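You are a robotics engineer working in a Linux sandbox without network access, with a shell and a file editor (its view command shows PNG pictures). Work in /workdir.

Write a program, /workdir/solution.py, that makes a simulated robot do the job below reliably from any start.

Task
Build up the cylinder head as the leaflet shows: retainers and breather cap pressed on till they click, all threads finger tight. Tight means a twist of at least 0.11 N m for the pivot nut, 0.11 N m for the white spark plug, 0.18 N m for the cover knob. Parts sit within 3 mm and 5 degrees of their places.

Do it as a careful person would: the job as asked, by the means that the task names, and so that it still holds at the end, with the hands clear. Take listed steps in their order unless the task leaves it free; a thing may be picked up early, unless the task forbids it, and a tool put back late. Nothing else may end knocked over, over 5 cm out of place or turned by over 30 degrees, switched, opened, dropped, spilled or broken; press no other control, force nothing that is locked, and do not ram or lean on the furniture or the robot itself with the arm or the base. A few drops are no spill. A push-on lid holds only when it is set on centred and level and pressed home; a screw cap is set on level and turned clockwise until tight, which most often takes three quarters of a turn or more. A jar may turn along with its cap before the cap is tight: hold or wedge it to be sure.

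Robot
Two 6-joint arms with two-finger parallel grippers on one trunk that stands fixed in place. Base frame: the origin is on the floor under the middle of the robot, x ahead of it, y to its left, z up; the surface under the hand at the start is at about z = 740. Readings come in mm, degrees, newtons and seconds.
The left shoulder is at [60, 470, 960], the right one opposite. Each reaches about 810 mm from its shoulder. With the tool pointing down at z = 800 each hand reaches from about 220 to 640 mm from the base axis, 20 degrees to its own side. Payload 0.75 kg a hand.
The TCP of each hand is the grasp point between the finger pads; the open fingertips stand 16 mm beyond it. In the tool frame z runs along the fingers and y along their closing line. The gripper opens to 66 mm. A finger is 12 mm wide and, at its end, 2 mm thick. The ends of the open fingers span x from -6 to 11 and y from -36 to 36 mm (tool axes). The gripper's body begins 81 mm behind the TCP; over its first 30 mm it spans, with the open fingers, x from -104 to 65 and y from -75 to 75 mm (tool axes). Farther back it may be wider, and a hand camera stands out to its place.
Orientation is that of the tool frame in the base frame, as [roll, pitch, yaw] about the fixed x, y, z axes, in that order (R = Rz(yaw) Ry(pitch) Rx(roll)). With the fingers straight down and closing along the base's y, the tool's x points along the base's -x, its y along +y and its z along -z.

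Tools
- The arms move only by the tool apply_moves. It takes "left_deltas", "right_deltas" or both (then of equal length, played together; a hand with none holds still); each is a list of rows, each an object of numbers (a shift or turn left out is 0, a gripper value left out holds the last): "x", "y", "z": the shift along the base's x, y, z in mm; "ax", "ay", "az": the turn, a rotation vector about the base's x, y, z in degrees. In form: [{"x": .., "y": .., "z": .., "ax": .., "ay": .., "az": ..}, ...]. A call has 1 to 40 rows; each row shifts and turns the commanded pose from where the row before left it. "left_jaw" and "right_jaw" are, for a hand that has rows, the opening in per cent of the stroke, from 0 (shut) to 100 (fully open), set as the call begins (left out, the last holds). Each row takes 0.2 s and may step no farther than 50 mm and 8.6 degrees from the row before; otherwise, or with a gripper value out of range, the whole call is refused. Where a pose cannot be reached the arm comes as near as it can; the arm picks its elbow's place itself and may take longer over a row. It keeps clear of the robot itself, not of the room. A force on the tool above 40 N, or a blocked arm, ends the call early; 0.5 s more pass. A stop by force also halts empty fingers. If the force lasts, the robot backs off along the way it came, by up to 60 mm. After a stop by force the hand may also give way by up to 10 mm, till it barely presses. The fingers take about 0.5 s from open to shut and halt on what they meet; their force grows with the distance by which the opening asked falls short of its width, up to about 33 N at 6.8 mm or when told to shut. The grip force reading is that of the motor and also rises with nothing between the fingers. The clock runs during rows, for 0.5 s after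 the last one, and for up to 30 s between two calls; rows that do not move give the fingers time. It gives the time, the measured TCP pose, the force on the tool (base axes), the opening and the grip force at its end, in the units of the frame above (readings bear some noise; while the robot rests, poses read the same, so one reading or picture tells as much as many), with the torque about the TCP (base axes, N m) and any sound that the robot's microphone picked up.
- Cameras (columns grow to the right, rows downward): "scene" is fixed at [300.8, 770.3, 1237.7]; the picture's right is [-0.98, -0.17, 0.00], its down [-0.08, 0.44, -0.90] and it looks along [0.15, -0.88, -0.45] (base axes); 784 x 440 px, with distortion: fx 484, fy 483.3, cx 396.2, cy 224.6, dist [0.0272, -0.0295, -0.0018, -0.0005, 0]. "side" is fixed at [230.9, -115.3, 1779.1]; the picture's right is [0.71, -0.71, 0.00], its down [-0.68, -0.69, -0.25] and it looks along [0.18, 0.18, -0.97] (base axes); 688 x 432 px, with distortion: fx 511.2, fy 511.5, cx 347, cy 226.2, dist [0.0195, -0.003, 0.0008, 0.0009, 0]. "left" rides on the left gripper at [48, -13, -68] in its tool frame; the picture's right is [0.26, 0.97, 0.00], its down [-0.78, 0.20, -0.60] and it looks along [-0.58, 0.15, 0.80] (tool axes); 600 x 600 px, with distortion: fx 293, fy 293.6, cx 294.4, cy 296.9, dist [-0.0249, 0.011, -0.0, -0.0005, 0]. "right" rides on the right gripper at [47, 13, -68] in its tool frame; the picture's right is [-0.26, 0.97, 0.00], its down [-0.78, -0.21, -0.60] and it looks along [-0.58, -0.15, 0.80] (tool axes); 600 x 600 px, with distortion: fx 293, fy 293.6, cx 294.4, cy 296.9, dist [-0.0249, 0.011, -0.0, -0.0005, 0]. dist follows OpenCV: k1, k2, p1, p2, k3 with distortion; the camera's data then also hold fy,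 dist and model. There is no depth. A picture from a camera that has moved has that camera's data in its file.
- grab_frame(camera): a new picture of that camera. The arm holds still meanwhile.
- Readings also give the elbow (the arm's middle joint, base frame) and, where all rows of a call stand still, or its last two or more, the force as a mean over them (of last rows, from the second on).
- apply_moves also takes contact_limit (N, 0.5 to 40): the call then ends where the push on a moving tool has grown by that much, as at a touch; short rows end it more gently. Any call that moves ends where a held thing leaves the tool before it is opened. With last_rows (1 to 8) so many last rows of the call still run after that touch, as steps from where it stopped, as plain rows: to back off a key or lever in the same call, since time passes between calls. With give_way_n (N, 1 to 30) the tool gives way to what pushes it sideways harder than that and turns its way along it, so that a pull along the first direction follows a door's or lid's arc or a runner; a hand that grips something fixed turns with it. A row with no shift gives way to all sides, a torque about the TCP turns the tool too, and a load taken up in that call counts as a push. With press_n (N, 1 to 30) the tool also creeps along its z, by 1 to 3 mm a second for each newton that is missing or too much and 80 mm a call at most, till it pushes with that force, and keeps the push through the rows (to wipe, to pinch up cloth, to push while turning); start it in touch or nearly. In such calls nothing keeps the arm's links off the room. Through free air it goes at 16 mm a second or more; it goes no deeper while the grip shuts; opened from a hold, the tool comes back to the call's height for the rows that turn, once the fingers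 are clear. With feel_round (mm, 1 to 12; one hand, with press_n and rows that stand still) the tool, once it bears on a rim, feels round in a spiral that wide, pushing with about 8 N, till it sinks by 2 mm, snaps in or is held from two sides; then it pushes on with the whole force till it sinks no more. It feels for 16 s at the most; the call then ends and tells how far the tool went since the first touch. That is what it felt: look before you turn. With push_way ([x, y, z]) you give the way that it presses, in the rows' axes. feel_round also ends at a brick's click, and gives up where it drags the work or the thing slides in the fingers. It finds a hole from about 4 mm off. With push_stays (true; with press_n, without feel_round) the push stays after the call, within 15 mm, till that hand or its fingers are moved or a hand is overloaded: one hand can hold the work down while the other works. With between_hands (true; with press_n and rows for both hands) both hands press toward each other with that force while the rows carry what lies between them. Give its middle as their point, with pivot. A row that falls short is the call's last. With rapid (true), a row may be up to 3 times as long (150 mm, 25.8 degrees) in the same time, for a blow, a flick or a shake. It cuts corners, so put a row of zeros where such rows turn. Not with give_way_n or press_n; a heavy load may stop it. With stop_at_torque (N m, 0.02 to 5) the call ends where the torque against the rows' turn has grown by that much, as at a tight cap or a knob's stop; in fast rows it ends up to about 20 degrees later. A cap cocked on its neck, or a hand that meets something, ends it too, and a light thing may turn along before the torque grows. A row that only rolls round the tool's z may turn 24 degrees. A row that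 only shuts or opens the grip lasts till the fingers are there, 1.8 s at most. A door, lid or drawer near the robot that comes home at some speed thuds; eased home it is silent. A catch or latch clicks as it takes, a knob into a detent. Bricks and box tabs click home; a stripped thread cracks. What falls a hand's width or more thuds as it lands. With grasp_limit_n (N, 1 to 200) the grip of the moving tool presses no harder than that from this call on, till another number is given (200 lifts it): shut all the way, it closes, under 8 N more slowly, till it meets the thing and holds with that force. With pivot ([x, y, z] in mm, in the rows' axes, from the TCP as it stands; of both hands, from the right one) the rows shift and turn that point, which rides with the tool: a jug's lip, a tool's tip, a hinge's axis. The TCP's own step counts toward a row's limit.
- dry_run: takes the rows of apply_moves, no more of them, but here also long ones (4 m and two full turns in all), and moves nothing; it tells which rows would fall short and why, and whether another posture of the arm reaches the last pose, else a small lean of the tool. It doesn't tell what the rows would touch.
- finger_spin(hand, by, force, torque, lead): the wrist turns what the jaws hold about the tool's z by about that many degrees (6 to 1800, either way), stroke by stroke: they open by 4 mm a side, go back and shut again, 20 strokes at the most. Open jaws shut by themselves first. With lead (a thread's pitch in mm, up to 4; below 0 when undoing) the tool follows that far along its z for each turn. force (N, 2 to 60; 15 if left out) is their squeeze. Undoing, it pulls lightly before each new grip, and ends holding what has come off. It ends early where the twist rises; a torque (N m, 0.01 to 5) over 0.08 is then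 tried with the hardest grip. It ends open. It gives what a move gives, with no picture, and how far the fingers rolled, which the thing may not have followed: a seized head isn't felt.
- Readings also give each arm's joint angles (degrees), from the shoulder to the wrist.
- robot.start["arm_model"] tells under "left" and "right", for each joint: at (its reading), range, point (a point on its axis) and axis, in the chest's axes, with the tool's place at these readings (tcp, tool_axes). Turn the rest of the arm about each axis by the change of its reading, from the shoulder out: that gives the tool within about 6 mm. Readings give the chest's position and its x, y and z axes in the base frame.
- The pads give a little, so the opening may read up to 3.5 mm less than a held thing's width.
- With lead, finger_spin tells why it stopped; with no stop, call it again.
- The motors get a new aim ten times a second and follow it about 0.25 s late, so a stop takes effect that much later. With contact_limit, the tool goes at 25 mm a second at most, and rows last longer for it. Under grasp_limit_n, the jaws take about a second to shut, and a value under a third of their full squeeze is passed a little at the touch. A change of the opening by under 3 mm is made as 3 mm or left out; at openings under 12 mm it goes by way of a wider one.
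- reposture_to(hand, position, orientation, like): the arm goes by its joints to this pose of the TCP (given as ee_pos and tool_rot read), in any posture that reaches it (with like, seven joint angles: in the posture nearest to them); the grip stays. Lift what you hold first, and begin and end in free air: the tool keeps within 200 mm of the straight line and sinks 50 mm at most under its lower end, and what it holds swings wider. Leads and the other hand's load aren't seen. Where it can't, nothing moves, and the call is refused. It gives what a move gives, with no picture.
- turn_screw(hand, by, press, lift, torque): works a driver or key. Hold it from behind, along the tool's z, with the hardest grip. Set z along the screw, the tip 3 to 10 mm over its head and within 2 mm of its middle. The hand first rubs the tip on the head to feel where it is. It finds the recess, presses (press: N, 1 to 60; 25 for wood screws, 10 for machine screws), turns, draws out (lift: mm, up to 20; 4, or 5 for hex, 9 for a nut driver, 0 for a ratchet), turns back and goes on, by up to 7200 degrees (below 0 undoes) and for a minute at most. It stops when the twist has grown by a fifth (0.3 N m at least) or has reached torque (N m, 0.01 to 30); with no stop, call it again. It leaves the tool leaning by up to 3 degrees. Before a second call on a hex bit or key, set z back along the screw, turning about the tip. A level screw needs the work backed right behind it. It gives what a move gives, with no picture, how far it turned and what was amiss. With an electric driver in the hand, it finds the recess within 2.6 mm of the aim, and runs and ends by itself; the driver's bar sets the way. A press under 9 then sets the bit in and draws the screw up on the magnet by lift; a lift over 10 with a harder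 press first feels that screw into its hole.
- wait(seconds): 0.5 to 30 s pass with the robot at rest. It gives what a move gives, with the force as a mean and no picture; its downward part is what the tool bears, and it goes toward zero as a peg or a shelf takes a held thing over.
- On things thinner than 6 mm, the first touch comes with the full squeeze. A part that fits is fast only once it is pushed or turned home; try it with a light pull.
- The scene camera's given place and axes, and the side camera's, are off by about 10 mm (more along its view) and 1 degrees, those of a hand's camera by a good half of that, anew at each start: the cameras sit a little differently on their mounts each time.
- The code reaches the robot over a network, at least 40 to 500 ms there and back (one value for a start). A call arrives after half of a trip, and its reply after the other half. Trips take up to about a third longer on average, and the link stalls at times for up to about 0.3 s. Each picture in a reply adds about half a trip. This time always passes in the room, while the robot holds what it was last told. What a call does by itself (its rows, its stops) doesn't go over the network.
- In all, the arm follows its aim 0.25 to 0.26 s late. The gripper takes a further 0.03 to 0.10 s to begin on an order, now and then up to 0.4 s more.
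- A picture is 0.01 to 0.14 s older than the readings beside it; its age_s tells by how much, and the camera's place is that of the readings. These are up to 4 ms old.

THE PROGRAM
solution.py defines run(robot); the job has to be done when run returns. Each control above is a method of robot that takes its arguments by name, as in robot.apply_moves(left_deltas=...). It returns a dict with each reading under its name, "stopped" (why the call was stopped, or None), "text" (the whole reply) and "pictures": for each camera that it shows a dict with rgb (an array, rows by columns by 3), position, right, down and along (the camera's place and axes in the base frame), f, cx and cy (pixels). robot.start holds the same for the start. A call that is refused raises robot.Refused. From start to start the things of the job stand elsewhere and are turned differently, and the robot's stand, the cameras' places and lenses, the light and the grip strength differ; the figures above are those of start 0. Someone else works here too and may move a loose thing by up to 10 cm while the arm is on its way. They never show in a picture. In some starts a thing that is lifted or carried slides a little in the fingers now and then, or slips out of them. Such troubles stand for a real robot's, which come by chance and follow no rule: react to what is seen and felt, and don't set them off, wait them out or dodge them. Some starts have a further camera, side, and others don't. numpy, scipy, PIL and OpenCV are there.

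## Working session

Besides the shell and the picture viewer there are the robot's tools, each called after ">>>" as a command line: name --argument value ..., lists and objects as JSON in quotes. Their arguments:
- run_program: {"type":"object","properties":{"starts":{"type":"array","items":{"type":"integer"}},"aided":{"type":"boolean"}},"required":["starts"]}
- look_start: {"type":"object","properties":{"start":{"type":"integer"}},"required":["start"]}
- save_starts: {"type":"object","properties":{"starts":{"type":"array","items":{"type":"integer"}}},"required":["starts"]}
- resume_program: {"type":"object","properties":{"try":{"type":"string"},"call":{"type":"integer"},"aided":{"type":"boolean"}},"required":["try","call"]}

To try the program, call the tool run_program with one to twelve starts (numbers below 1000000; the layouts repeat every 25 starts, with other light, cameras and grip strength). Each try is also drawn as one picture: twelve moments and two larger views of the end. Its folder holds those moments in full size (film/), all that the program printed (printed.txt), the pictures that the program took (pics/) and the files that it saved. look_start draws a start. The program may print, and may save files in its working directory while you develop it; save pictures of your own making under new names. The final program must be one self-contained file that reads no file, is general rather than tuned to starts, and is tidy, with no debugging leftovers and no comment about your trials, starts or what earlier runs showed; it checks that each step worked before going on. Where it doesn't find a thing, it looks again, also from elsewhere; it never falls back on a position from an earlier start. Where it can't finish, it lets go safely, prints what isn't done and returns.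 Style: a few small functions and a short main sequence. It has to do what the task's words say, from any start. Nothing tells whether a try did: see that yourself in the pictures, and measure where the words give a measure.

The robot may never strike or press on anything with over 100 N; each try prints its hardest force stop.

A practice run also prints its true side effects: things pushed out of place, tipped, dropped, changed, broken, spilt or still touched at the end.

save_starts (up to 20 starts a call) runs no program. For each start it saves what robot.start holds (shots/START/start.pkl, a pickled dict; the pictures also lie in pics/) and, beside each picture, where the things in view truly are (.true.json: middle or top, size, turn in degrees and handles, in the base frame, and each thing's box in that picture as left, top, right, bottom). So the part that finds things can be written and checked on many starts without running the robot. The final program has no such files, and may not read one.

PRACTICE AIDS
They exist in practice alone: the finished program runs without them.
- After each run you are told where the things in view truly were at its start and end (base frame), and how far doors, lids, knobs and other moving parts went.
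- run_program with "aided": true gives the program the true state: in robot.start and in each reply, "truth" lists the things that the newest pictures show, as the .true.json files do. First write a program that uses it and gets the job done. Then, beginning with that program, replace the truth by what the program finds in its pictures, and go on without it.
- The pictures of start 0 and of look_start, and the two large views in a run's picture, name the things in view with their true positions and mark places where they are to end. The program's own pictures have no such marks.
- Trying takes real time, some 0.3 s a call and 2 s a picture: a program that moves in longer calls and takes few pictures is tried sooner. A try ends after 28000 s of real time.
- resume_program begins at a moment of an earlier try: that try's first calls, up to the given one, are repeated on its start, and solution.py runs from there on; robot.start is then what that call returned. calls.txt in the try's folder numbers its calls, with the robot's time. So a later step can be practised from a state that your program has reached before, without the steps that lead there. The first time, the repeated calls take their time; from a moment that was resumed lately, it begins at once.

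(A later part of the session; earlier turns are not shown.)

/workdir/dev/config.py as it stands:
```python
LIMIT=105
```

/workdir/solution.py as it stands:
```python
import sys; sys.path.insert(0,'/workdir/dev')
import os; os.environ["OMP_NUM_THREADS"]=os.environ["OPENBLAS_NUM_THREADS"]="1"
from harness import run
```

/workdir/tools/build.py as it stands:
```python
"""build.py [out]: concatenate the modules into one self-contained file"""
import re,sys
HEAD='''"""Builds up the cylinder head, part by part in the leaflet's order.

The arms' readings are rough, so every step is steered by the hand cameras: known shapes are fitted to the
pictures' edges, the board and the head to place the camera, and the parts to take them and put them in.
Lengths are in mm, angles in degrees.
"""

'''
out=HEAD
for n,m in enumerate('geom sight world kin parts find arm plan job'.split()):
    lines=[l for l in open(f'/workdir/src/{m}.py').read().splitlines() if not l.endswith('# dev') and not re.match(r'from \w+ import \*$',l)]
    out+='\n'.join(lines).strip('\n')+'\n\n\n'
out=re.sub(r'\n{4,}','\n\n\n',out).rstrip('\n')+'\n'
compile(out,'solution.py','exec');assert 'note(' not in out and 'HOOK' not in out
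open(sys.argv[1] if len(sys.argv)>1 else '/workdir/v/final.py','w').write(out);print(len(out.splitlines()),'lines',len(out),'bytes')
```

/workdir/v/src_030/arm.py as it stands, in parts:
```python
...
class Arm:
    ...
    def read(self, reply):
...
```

```bash
cd /workdir; cp -r src v/src_A; cp solution.py v/wrapper.py; python3 tools/build.py /workdir/solution.py; wc solution.py; head -60 solution.py; grep -n "say(\|hook\|truth\|open(\|dev\b\|/workdir\|pickle\|environ" solution.py | head -30; python3 -m pyflakes solution.py 2>&1 | head
```

```text
2402 lines 122101 bytes
  2402  16246 122101 solution.py
"""Builds up the cylinder head, part by part in the leaflet's order.

The arms' readings are rough, so every step is steered by the hand cameras: known shapes are fitted to the
pictures' edges, the board and the head to place the camera, and the parts to take them and put them in.
Lengths are in mm, angles in degrees.
"""

import copy
import itertools
from collections import Counter, namedtuple
from contextlib import suppress
from dataclasses import dataclass
from functools import cache, cached_property

import cv2
import numpy as np
from numpy.linalg import inv, norm
from scipy.optimize import LinearConstraint, least_squares, milp
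from scipy.spatial import ConvexHull
from scipy.spatial.transform import Rotation

# ---------------------------------------------------------------- geometry

X, Y, Z = np.eye(3)


def unit(v):
    return np.asarray(v, float) / (norm(v, axis=-1, keepdims=True) + 1e-12)


def turn(degrees):
    """Rotation matrix of a rotation vector."""
    return cv2.Rodrigues(np.radians(np.asarray(degrees, float)))[0]


def turn_vector(rotation):
    return np.degrees(cv2.Rodrigues(np.ascontiguousarray(rotation[:3, :3]))[0].ravel())


def angle(a, b):
    return np.degrees(np.arccos(np.clip(unit(a) @ unit(b), -1, 1)))


def bearing(v):
    return np.degrees(np.arctan2(v[1], v[0]))


def pose(place=(0, 0, 0), rotation=np.eye(3)):
    frame = np.eye(4)
    frame[:3, :3], frame[:3, 3] = rotation, place
    return frame


def nudge(x):
    return pose(x[:3], turn(x[3:6]))


def apply(frame, points):
    return np.asarray(points, float) @ frame[:3, :3].T + frame[:3, 3]

2042:            if kind is GASKET:      # hook its far side on the lip, so that the near one clears it
python3.13: No module named pyflakes
```

```bash
cd /workdir; cat dev/harness.py; tail -120 solution.py
```

```text
"""Dev wrapper: runs job.py with logging, state saving and resuming. Config in dev/config.py."""
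import sys,pickle,time,os,traceback,io; sys.path[:0]=['/workdir/src','/workdir/dev']
import job
from job import *
from rec import Rec
np.set_printoptions(suppress=True,linewidth=250,precision=1)
NAMES={'valve spring':SPRING,'spring retainer':RETAINER,'push rod':ROD,'rocker arm':ROCKER,'pivot nut':NUT,'white spark plug':PLUG,'cork gasket':GASKET,'rocker cover':COVER,'cover knob':KNOB,'breather cap':CAP}
KINDS={k.name:k for k in NAMES.values()}
class W: first=0;log=None;robot=None;H=None;team=None;t0=time.time();pics={}
def ncalls(): return W.first+sum(e['name']!='note' for e in W.robot.log)
def simtime():
    for e in W.robot.log[::-1]:
        if e['name']!='note' and 'time_s' in e['reply']: return e['reply']['time_s']
    return 0
def say(*a):
    if W.log is None: W.log=open('log.txt','w')
    print(ncalls(),*a,file=W.log,flush=True)
def things(t): return t['things'] if isinstance(t,dict) else (t or [])
def truth():
    for e in W.robot.log[::-1]:
        if e['name']=='grab_frame': return things(e['reply'].get('truth'))
    return things(W.robot.start.get('truth'))
def head():
    for t in truth():
        if 'head' in t['name'] and 'cyl' in t['name']: W.H=np.r_[t['centre'][:2],750];W.yaw=t['yaw']+90
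def work(c): return turn(-getattr(W,'yaw',0)*Z)@(np.array(c)-W.H)
def told(kind,frame):
    if W.H is None or frame is None: return ''
    at=apply(frame,kind.middle);c=[t for t in truth() if NAMES.get(t['name']) is kind]
    if not c: return '|unseen'
    t=min(c,key=lambda t:norm(work(t['centre'])-at));return f"|true {work(t['centre'])} err {at-work(t['centre'])} yaw {(t['yaw']+270)%360-180:.0f} tilt {t['tilt']}"
def show(p): return 'None' if p is None else f"{p[:3,3]} tilt {angle(p[:3,2],Z):.1f} yaw {bearing(p[:,0]):.0f}"
def state(arm):
    r,s=arm.reply,arm.side
    return f"F {r[s+'_force']} T {r[s+'_wrist_torque']} gap {arm.gap} {(r['stopped'] or '')[:90]} {(r.get('heard') or '')[:40]}"
def lean_of(g): return round(np.degrees(np.arctan2(-g.tool[2,0],-g.tool[2,2])))
def short(part): return part.kind.name.split()[-1]
class P(pickle.Pickler):
    def persistent_id(s,o):
        if isinstance(o,Kind): return ('kind',o.name)
        if o is W.robot: return ('robot',)
        if isinstance(o,Shape): return ('fix',)
        if isinstance(o,np.ndarray) and o.size>100000: return ('none',)
class U(pickle.Unpickler):
    def persistent_load(s,p): return KINDS[p[1]] if p[0]=='kind' else W.robot if p[0]=='robot' else fixtures() if p[0]=='fix' else None
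def save(team):
    with open(f'state_{ncalls()}.pkl','wb') as f: P(f).dump((ncalls(),W.H,team))
class Late(BaseException): pass
def hook(tag,*a):
    if tag=='step' and time.time()-W.t0>W.limit: save(a[0]);raise Late
    try: head();hook_(tag,*a)
    except Exception: say('hook error',tag,traceback.format_exc())
def hook_(tag,*a):
    if tag=='lead': pass
    elif tag=='watch': say('  watch',a[0].side,None if a[1] is None else (a[1]@a[0].mount-a[2])[:3,3])
    elif tag in('rocker','straight'): say('  '+tag,f'yaw {a[1]:.1f} {a[2]:.2f}',told(ROCKER,a[0].pose))
    elif tag=='look':
        arm,p,part=a
        W.robot.note(pose=p.pose,seat=arm.cal.seat(),tool=arm.tool,gap=arm.gap,share=p.share,hold=arm.hold if arm.held else None,held=arm.held and arm.held.kind.name,side=arm.side,
                     parts=[(q.kind.name,q.pose) for q in arm.scene.parts if q.pose is not None and q is not arm.held],call=ncalls(),q=arm.q)
        if p.share<.66: say('  weak look',arm.side,p.share)
    elif tag=='step':
        team,part=a;save(team);W.robot.save();say(f'== {short(part)}#{team.scene.parts.index(part)} placed={part.placed} t={simtime():.0f} real={time.time()-W.t0:.0f} cpu={time.process_time():.0f}')
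    elif tag in('survey','search'):
        say(tag)
        for q in a[0].scene.parts if tag=='survey' else a[1:]:
            if not q.perched: say('   ',short(q),show(q.pose),f"{getattr(q,'score',0):.2f}")
    elif tag=='plan':
        part,plan=a;say(' plan',short(part),plan.arm.side,f'cost {plan.cost:.0f} lean {lean_of(plan.grasp)} w {plan.grasp.width} gap {plan.grasp.gap} final {plan.ends.final} tilt {angle((plan.start@plan.grasp.tool)[:3,2],-Z):.0f}')
    elif tag in('confirm','aside'): part=a[0];say(' '+tag,show(part.pose),f"{getattr(part,'score',0):.2f}",told(part.kind,part.pose))
    elif tag=='near': part,share,miss=a;say('  near',f'{share:.2f} miss {miss}',told(part.kind,part.pose))
    elif tag=='gauge':
        arm,share,slid,npic=a;d=inv(arm.grasp)@arm.hold
        W.robot.note(hold=arm.hold,call=ncalls())
        say('  gauge',f'{share:.2f}/{npic}','SLID' if slid else '',show(arm.load),f'dhold {d[:3,3]} {turn_vector(d)} gap {arm.gap}',told(arm.held.kind,arm.load))
    elif tag=='inspect': part,share=a;say(' inspect',f'{share:.2f}',part.placed,show(part.pose),told(part.kind,part.pose))
    elif tag=='setback': say('!! SETBACK',short(a[1]),str(a[2])[:110],state(a[0].active),'' if isinstance(a[2],Setback) else traceback.format_exc())
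    elif tag=='stroke': arm,part,tools=a;say(' stroke',arm.side,15*(len(tools)-1),f'lean {angle(tools[0][:3,2],-Z):.0f}',arm.joints(part.pose@tools[0]),arm.joints(part.pose@tools[-1]))
    elif tag=='tight': say(' tight',show(a[2]),f'{a[3]:.2f}',told(a[1].kind,a[2]))
    else: say('  '+tag,*[f'{apply(x.tool,PAD)} roll {x.q[5]:.1f} '+state(x) if isinstance(x,Arm) else told(x.kind,x.pose) if isinstance(x,Part) else round(x,2) if isinstance(x,float) else x for x in a])
HOOK[0]=hook;job.print=lambda *a:None
def run(robot):
    C=dict(globals());exec(open('/workdir/dev/config.py').read(),C)
    W.robot=robot=Rec(robot);W.limit=60*C.get('LIMIT',70)
    try:
        if C.get('RESUME'):
            W.first,W.H,team=U(open('/workdir/runs/%s/state_%d.pkl'%C['RESUME'],'rb')).load();robot.note(first=W.first)
            r=robot.wait(seconds=.5)
            for a in team.arms: a.read(r)
        else:
            head();team=Team(robot);team.set_out();survey(team)
        W.team=team
        if 'script' in C: return C['script'](team)
        parts=team.scene.parts
        for n,p in enumerate(parts):
            if C.get('ONLY') and n not in C['ONLY']: p.done=True
        if not C.get('RESUME'):
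            with suppress(Setback): make_room(team,[p for p in parts if not p.done])
        build(team)
        save(team);team.stand_clear()
        left=[short(p) for p in parts if not p.done];say(f'END t={simtime():.0f} real={time.time()-W.t0:.0f} not done:',left);print('not done',left)
    except Late: say('LATE');print('late')
    except Exception: say(traceback.format_exc());print(traceback.format_exc()[-600:])
    finally: robot.save()
    """Take hold of the head and slide the board over the table."""
    _, tool, width, tight = handle(arm, team.scene, shift)
    straddle(team, arm, tool, width + 14)
    arm.grip(0)
    start, base, push = arm.tool, arm.cal.base(), np.zeros(6)
    count = int(norm(shift) / 25) + 1
    with suppress(Setback):
        for q in arm.through([pose(shift * min(k / count, 1)) @ start for k in range(1, count + 5)]):
            arm.move([q], pace=0.25, push=push, learn=0)
            push = (push + 0.6 * (q - arm.q)).clip(-2.5, 2.5)
            if arm.gap < 3 or (apply(arm.tool - start, PAD) - shift) @ unit(shift) > -4:
                break
    arm.relax()
    arm.cal.follow(pose(apply(arm.tool - start, PAD) * (1, 1, 0) * (arm.gap > 3)))
    arm.cal.loosen(6)
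    arm.grip(width + 14)
    arm.rise(45)
    arm.look()
    motion = base @ inv(arm.cal.base())
    team.scene.follow(motion)
    arm.mate.cal.follow(motion)
    if tight:
        tight.done = False
    if motion[:3, 3] @ unit(shift) < 5:
        raise Setback("the board does not come along")
    survey(team)


def make_room(team, parts):
    """Move the board where one of these parts is out of easy reach, and back once no such part is left; tells whether it did."""
    scene = team.scene
    lying = [part for part in scene.parts if part.pose is not None and not part.perched]
    costs = {part: hardship(team.arms, scene, part) for part in parts if part in lying}
    cause = next((part for part, cost in costs.items() if cost > AWKWARD), None)
    for part, cost in costs.items():
        part.awkward |= cause is not None and cost > AWKWARD / 2
    waiting = sorted((part for part in lying if part.awkward), key=lambda part: part is not cause)
    if team.tally["draw", cause] >= 3 or (cause is None and (waiting or norm(scene.home[:2, 3]) < ASTRAY)):
        return False
    arm, shift = best_draw(team.arms, scene, waiting)
    if arm:
        team.tally["draw", cause] += 1
        draw_board(team, arm, shift)
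    return arm is not None


def recover(arm):
    """Stop pressing, and let go of anything that the hand isn't carrying."""
    arm.bias = np.zeros(6)
    with suppress(Setback):
        arm.relax()
        if not arm.held and arm.reply[arm.side + "_gripper_force"] > 5:
            arm.grip(arm.gap + 8)
        arm.anchor()
    arm.cal.loosen(3)


def fetch(team, part):
    """Take a part up, unless it only needs a push."""
    caught = part.kind is GASKET and part.perched and norm((part.pose - part.goal)[:3, 3]) < 12
    team.tally["shove"] += caught
    try:
        if caught and team.tally["shove"] % 4:
            shove(team, part)
        else:
            take(part, close_in(team, part))
    except Setback:
        if part.perched:    # the fingers may have moved it
            part.lose()
        raise


def advance(team, part):
    """Take the next step with a part, from whatever state it is in."""
    if team.active.held:
        deliver(team, part)
    elif part.pose is None:
        search(team, part)
    elif make_room(team, [part]):
        return
    elif not part.placed:
        fetch(team, part)
    elif part.kind.thread:
        tighten(team, part)
    else:
        press(team, part)


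def build(team):
    """Work through the parts in their order. One that is in its place but won't go home is left so; one that isn't ends the work."""
    steps, setbacks = Counter(), Counter()
    while True:
        part = next((part for part in team.scene.parts if not part.done and not (part.placed and setbacks[part] > PATIENCE)), None)
        spent = setbacks[part] - PATIENCE - 5 * bool(team.active.held)
        late = team.active.reply["time_s"] > SHIFT and not team.active.held
        if part is None or late or spent > 0 or steps[part] > 4 * PATIENCE:
            return
        steps[part] += 1
        try:
            advance(team, part)
        except (Setback, ValueError, RuntimeError) as setback:
            print(f"{part.kind.name}: {setback}")
            setbacks[part] += 1
            recover(team.active)
        team.vary(setbacks[part] > 1 and not part.done)


def run(robot):
    team = Team(robot)
    try:
        team.set_out()
        survey(team)
        with suppress(Setback):
            make_room(team, team.scene.parts)
        build(team)
        team.stand_clear()
    except Setback as setback:
        print(setback)
    left = [part.kind.name for part in (team.scene.parts if team.scene else parts_list()) if not part.done]
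    print("Not done: " + ", ".join(left) if left else "The head is built up.")
```

>>> run_program --starts '[0]' --aided true

```text
start 0: the program crashed; ended at 0 s after 0 calls; force stops 0; side effects: none; picture: runs/032_start0/film.png
truly, at the start (base frame, mm): valve spring middle [377.0, 51.0, 761.0], turned 42.0 degrees; push rod middle [585.0, 150.0, 797.0], turned -90.0 degrees; rocker arm middle [531.0, 201.0, 757.0], turned 89.0 degrees; valve spring middle [347.0, -70.0, 761.0], turned -115.0 degrees; push rod middle [585.0, 200.0, 797.0], turned -90.0 degrees; rocker arm middle [489.0, 112.0, 757.0], turned 104.0 degrees; cork gasket middle [430.0, -165.0, 760.0], turned -90.0 degrees; rocker cover middle [414.0, -323.0, 783.0], turned -71.0 degrees; spring retainer middle [525.0, 166.0, 754.0], turned 105.0 degrees; pivot nut middle [433.0, 325.0, 757.0], turned 11.0 degrees; spring retainer middle [622.0, 161.0, 754.0], turned 93.0 degrees; pivot nut middle [336.0, 242.0, 757.0], turned -148.0 degrees; white spark plug middle [636.0, -130.0, 761.0], turned 70.0 degrees; cover knob middle [545.0, -220.0, 759.0], turned -65.0 degrees; breather cap middle [625.0, -234.0, 759.0], turned -119.0 degrees; cylinder head middle [505.0, 0.0, 824.0], turned -90.0 degrees
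truly, at the end (base frame, mm): valve spring middle [377.0, 51.0, 761.0], turned 42.0 degrees; push rod middle [585.0, 150.0, 797.0], turned -90.0 degrees; rocker arm middle [531.0, 201.0, 757.0], turned 89.0 degrees; valve spring middle [347.0, -70.0, 761.0], turned -115.0 degrees; push rod middle [585.0, 200.0, 797.0], turned -90.0 degrees; rocker arm middle [489.0, 112.0, 757.0], turned 104.0 degrees; cork gasket middle [430.0, -165.0, 760.0], turned -90.0 degrees; rocker cover middle [414.0, -323.0, 783.0], turned -71.0 degrees; spring retainer middle [525.0, 166.0, 754.0], turned 105.0 degrees; pivot nut middle [433.0, 325.0, 757.0], turned 11.0 degrees; spring retainer middle [622.0, 161.0, 754.0], turned 93.0 degrees; pivot nut middle [336.0, 242.0, 757.0], turned -148.0 degrees; white spark plug middle [636.0, -130.0, 761.0], turned 70.0 degrees; cover knob middle [545.0, -220.0, 759.0], turned -65.0 degrees; breather cap middle [625.0, -234.0, 759.0], turned -119.0 degrees; cylinder head middle [505.0, 0.0, 824.0], turned -90.0 degrees
numpy preloaded True False {'OPENBLAS_NUM_THREADS': '1', 'OMP_NUM_THREADS': '1'} 2
cv threads 2 tasks 1 0.05499124526977539 0.05496893199999997
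Traceback (most recent call last):
  File "solution.py", line 10, in run
    raise RuntimeError('probe only')
RuntimeError: probe only
```

```bash
cd /workdir; cp v/solution_A.py solution.py; python3 - <<'E'
import runpy,dis,builtins,ast,collections,types
g=runpy.run_path('solution.py')
src=open('solution.py').read();code=compile(src,'s','exec')
def walk(c):
    for i in dis.get_instructions(c):
        if i.opname in('LOAD_GLOBAL',) and i.argval not in g and not hasattr(builtins,i.argval): print('undefined',i.argval,c.co_name)
    for k in c.co_consts:
        if isinstance(k,types.CodeType): walk(k)
walk(code)
names=collections.Counter()
for n in ast.parse(src).body:
    if isinstance(n,(ast.FunctionDef,ast.ClassDef)): names[n.name]+=1
    elif isinstance(n,ast.Assign):
        for t in n.targets:
            for x in ast.walk(t):
                if isinstance(x,ast.Name): names[x.id]+=1
print('dups',[k for k,v in names.items() if v>1])
import re
print('unused',[k for k in names if len(re.findall(r'\b'+k+r'\b',src))<2])
E
grep -n "# dev" src/*.py | grep -v "hook(" | cut -c1-200; cat tools/build.py; head -30 tools/stub.py | cut -c1-200
```

```text
dups ['search']
unused ['run']
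src/arm.py:294:        note("look", self, picture, part)  # dev
src/find.py:384:                note("lead", kind, frame, score, share)  # dev
src/find.py:405:                part.score = score  # dev
src/geom.py:187:HOOK = [lambda *a: None]  # dev
src/geom.py:188:note = lambda *a: HOOK[0](*a)  # dev
src/job.py:85:    note("survey", team)  # dev
src/job.py:98:        note("search", team, part)  # dev
src/job.py:110:        note("plan", part, plan)  # dev
src/job.py:117:        note("confirm", part)  # dev
src/job.py:137:    note("gauge", arm, share, slid, len(pictures))  # dev
src/job.py:149:        note("near", part, share, miss)  # dev
src/job.py:204:    note("lower", height, force, kind.lowest(arm.load) - kind.lowest(rest))  # dev
src/job.py:224:    note("aside", part)  # dev
src/job.py:235:    note("bites", arm, apply(arm.tool - before, PAD))  # dev
src/job.py:260:    note("watch", arm, tool, rest)  # dev
src/job.py:281:                note("hook", arm, arm.load[:3, 3])  # dev
src/job.py:283:        note("caught", arm, arm.load[:3, 3])  # dev
src/job.py:303:    note("inspect", part, share)  # dev
src/job.py:393:    note("shove", arm, way, stride)  # dev
src/job.py:415:        note("press", arm, force)  # dev
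src/job.py:436:    note("twist", arm, stop)  # dev
src/job.py:452:    note("rocker", rocker, bearing(frame[:, 0]), share)  # dev
src/job.py:493:            note("snug", arm, part)  # dev
src/job.py:508:    note("stroke", arm, part, tools)  # dev
src/job.py:516:    note("tight", arm, part, frame, share)  # dev
src/job.py:540:            note("draw", arm, apply(arm.tool - start, PAD))  # dev
src/job.py:550:    note("drawn", motion[:3, 3], bearing(motion[:, 0]))  # dev
src/job.py:572:    note("room", [round(cost) for cost in costs.values()], arm and arm.side, shift)  # dev
src/job.py:630:        note("step", team, part)  # dev
src/job.py:636:            note("setback", team, part, setback)  # dev
"""build.py [out]: concatenate the modules into one self-contained file"""
import re,sys
HEAD='''"""Builds up the cylinder head, part by part in the leaflet's order.

The arms' readings are rough, so every step is steered by the hand cameras: known shapes are fitted to the
pictures' edges, the board and the head to place the camera, and the parts to take them and put them in.
Lengths are in mm, angles in degrees.
"""

'''
out=HEAD
for n,m in enumerate('geom sight world kin parts find arm plan job'.split()):
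    lines=[l for l in open(f'/workdir/src/{m}.py').read().splitlines() if not l.endswith('# dev') and not re.match(r'from \w+ import \*$',l)]
    out+='\n'.join(lines).strip('\n')+'\n\n\n'
out=re.sub(r'\n{4,}','\n\n\n',out).rstrip('\n')+'\n'
compile(out,'solution.py','exec');assert 'note(' not in out and 'HOOK' not in out
open(sys.argv[1] if len(sys.argv)>1 else '/workdir/v/final.py','w').write(out);print(len(out.splitlines()),'lines',len(out),'bytes')
"""stub.py S [fail rate]: run the dev harness on a kinematic stand-in with faked sight, to catch slips in the code"""
import sys,os; sys.path[:0]=['/workdir/tools','/workdir/dev']
import p1,harness,job,find,arm as armmod,kin,plan
from harness import *
S=int(sys.argv[1]);RATE=float(sys.argv[2]) if len(sys.argv)>2 else 0;L=S%25;rng=np.random.default_rng(S)
os.makedirs(f'/tmp/stub/x_start{S}',exist_ok=True);os.chdir(f'/tmp/stub/x_start{S}')
ARMS,SCENE,H=p1.team_for(L);START=pickle.load(open(f'/workdir/shots/{L}/start.pkl','rb'))
bad=lambda k=1: rng.random()<RATE*k
class Fake:
    class Refused(Exception): pass
    def __init__(s):
        s.start=START;s.t=0;s.sh={a.side:a.shoulder for a in ARMS};s.gap={a.side:66. for a in ARMS};s.cmd={};s.q={};s.width=0
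        for h in s.sh:
            r,p,y=START[h+'_tool_rot'];s.cmd[h]=pose(START[h+'_ee_pos']-s.sh[h],turn(y*Z)@turn(p*Y)@turn(r*X));s.q[h]=inverse(s.cmd[h])
    def reply(s,stop=None,heard=None):
        r=dict(stopped=stop,heard=heard,time_s=s.t,text='')
        for h,q in s.q.items():
            T=forward(q);r[h+'_ee_pos']=T[:3,3]+s.sh[h];r[h+'_tool_rot']=Rotation.from_matrix(T[:3,:3]).as_euler('xyz',degrees=True)
            r[h+'_joint angles']=list(np.insert(q*((-1,1,1,-1,1,-1) if h=='left' else 1),2,0));r[h+'_finger_gap']=s.gap[h];r[h+'_gripper_force']=0;r[h+'_force']=r[h+'_wrist_torque']=[0,0,0]
        return r
    def settle(s,h):
        q=inverse(s.cmd[h]);q=q-sag(q);d=q-s.q[h];s.q[h]=np.clip(s.q[h]+np.sign(d)*np.maximum(np.abs(d)-SLACK,0),*LIMITS.T)
    def reposture_to(s,hand,position,orientation,like):
        s.cmd[hand]=pose(position-s.sh[hand],Rotation.from_euler('xyz',orientation,degrees=True).as_matrix());s.settle(hand);s.t+=1.5;return s.reply()
    def wait(s,seconds): return s.reply()
    def apply_moves(s,**k):
        h='left' if 'left_deltas' in k else 'right';rows=k[h+'_deltas'];assert 1<=len(rows)<=40;m=3 if k.get('rapid') else 1;stop=heard=None
        for r in rows:
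            v=np.array([r.get(c,0) for c in('x','y','z','ax','ay','az')])
            if norm(v[:3])>50*m or norm(v[3:])>8.6*m: print('REFUSED',v);raise s.Refused('row too long')
```

```bash
cd /workdir; grep -n "\bsearch\b" src/*.py dev/*.py tools/stub.py | cut -c1-220; python3 - <<'E'
# names that a module uses but which are defined only later / shadowed by imports
import ast
src=open('/workdir/solution.py').read()
t=ast.parse(src);imp=set()
for n in t.body:
    if isinstance(n,(ast.Import,ast.ImportFrom)): imp|={(a.asname or a.name) for a in n.names}
top=set()
for n in t.body:
    if isinstance(n,(ast.FunctionDef,ast.ClassDef)): top.add(n.name)
    elif isinstance(n,ast.Assign):
        for x in n.targets: top|={y.id for y in ast.walk(x) if isinstance(y,ast.Name)}
import builtins
print(imp&top,[k for k in top if hasattr(builtins,k)])
print([type(n).__name__+str(n.lineno) for n in t.body if not isinstance(n,(ast.FunctionDef,ast.ClassDef,ast.Assign,ast.Import,ast.ImportFrom))])
E
```

```text
src/find.py:253:        x = search(views, place, x, np.geomspace(25, 3, 9))
src/job.py:88:def search(team, part):
src/job.py:98:        note("search", team, part)  # dev
src/job.py:610:        search(team, part)
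src/kin.py:108:                x = search(views, place, x, np.geomspace(doubt, 3, int(doubt ** 0.4) + 7), attempt)
src/sight.py:110:def search(views, place, x, scales, seed=0):
src/sight.py:111:    """Annealed random search for the x that lays the shapes' edges on the pictures' edges."""
dev/harness.py:64:    elif tag in('survey','search'):
set() []
['Expr1']
```

```bash
cd /workdir; grep -n "\bseek\b\|look_for" src/*.py | head -5; sed -i 's/^def search(team, part):/def look_for(team, part):/; s/^        search(team, part)$/        look_for(team, part)/' src/job.py
cat >> tools/build.py <<'E'
import ast,collections,dis,types,builtins,runpy
names=collections.Counter()
for n in ast.parse(out).body:
    if isinstance(n,(ast.FunctionDef,ast.ClassDef)): names[n.name]+=1
    elif isinstance(n,ast.Assign): names.update(x.id for t in n.targets for x in ast.walk(t) if isinstance(x,ast.Name))
assert max(names.values())==1,[k for k,v in names.items() if v>1]
g={'__name__':'__main__'};code=compile(out,'s','exec');exec(code,g)
def walk(c):
    for i in dis.get_instructions(c):
        if i.opname=='LOAD_GLOBAL': assert i.argval in g or hasattr(builtins,i.argval),i.argval
    for k in c.co_consts:
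        if isinstance(k,types.CodeType): walk(k)
walk(code);print('unused',[k for k in names if len(re.findall(r'\b'+k+r'\b',out))<2])
E
python3 tools/build.py /workdir/solution.py; grep -n "look_for" solution.py; grep -n "robot\.\w*" -o -h solution.py | cut -d: -f2 | sort | uniq -c; cat dev/rec.py; rm -rf v/src_A; cp -r src v/src_A; cp solution.py v/solution_A.py
```

```text
2402 lines 122105 bytes
unused ['run']
1860:def look_for(team, part):
2360:        look_for(team, part)
      1 robot.
      1 robot.Refused
      2 robot.grab_frame
      2 robot.start
import pickle,time
class Rec:
    """Wraps the robot and logs every call."""
    def __init__(s,robot): s._r=robot;s.start=robot.start;s.Refused=robot.Refused;s.log=[];s.truth=robot.start.get('truth')
    def __getattr__(s,name):
        f=getattr(s._r,name)
        def call(**k):
            t=time.time();r=f(**k)
            s.log.append(dict(name=name,args=k,real=time.time()-t,reply={a:b for a,b in r.items() if a!='pictures'}));return r
        return call
    def note(s,**k): s.log.append(dict(name='note',**k))
    def save(s): pickle.dump(s.log,open('log.pkl','wb'))
```

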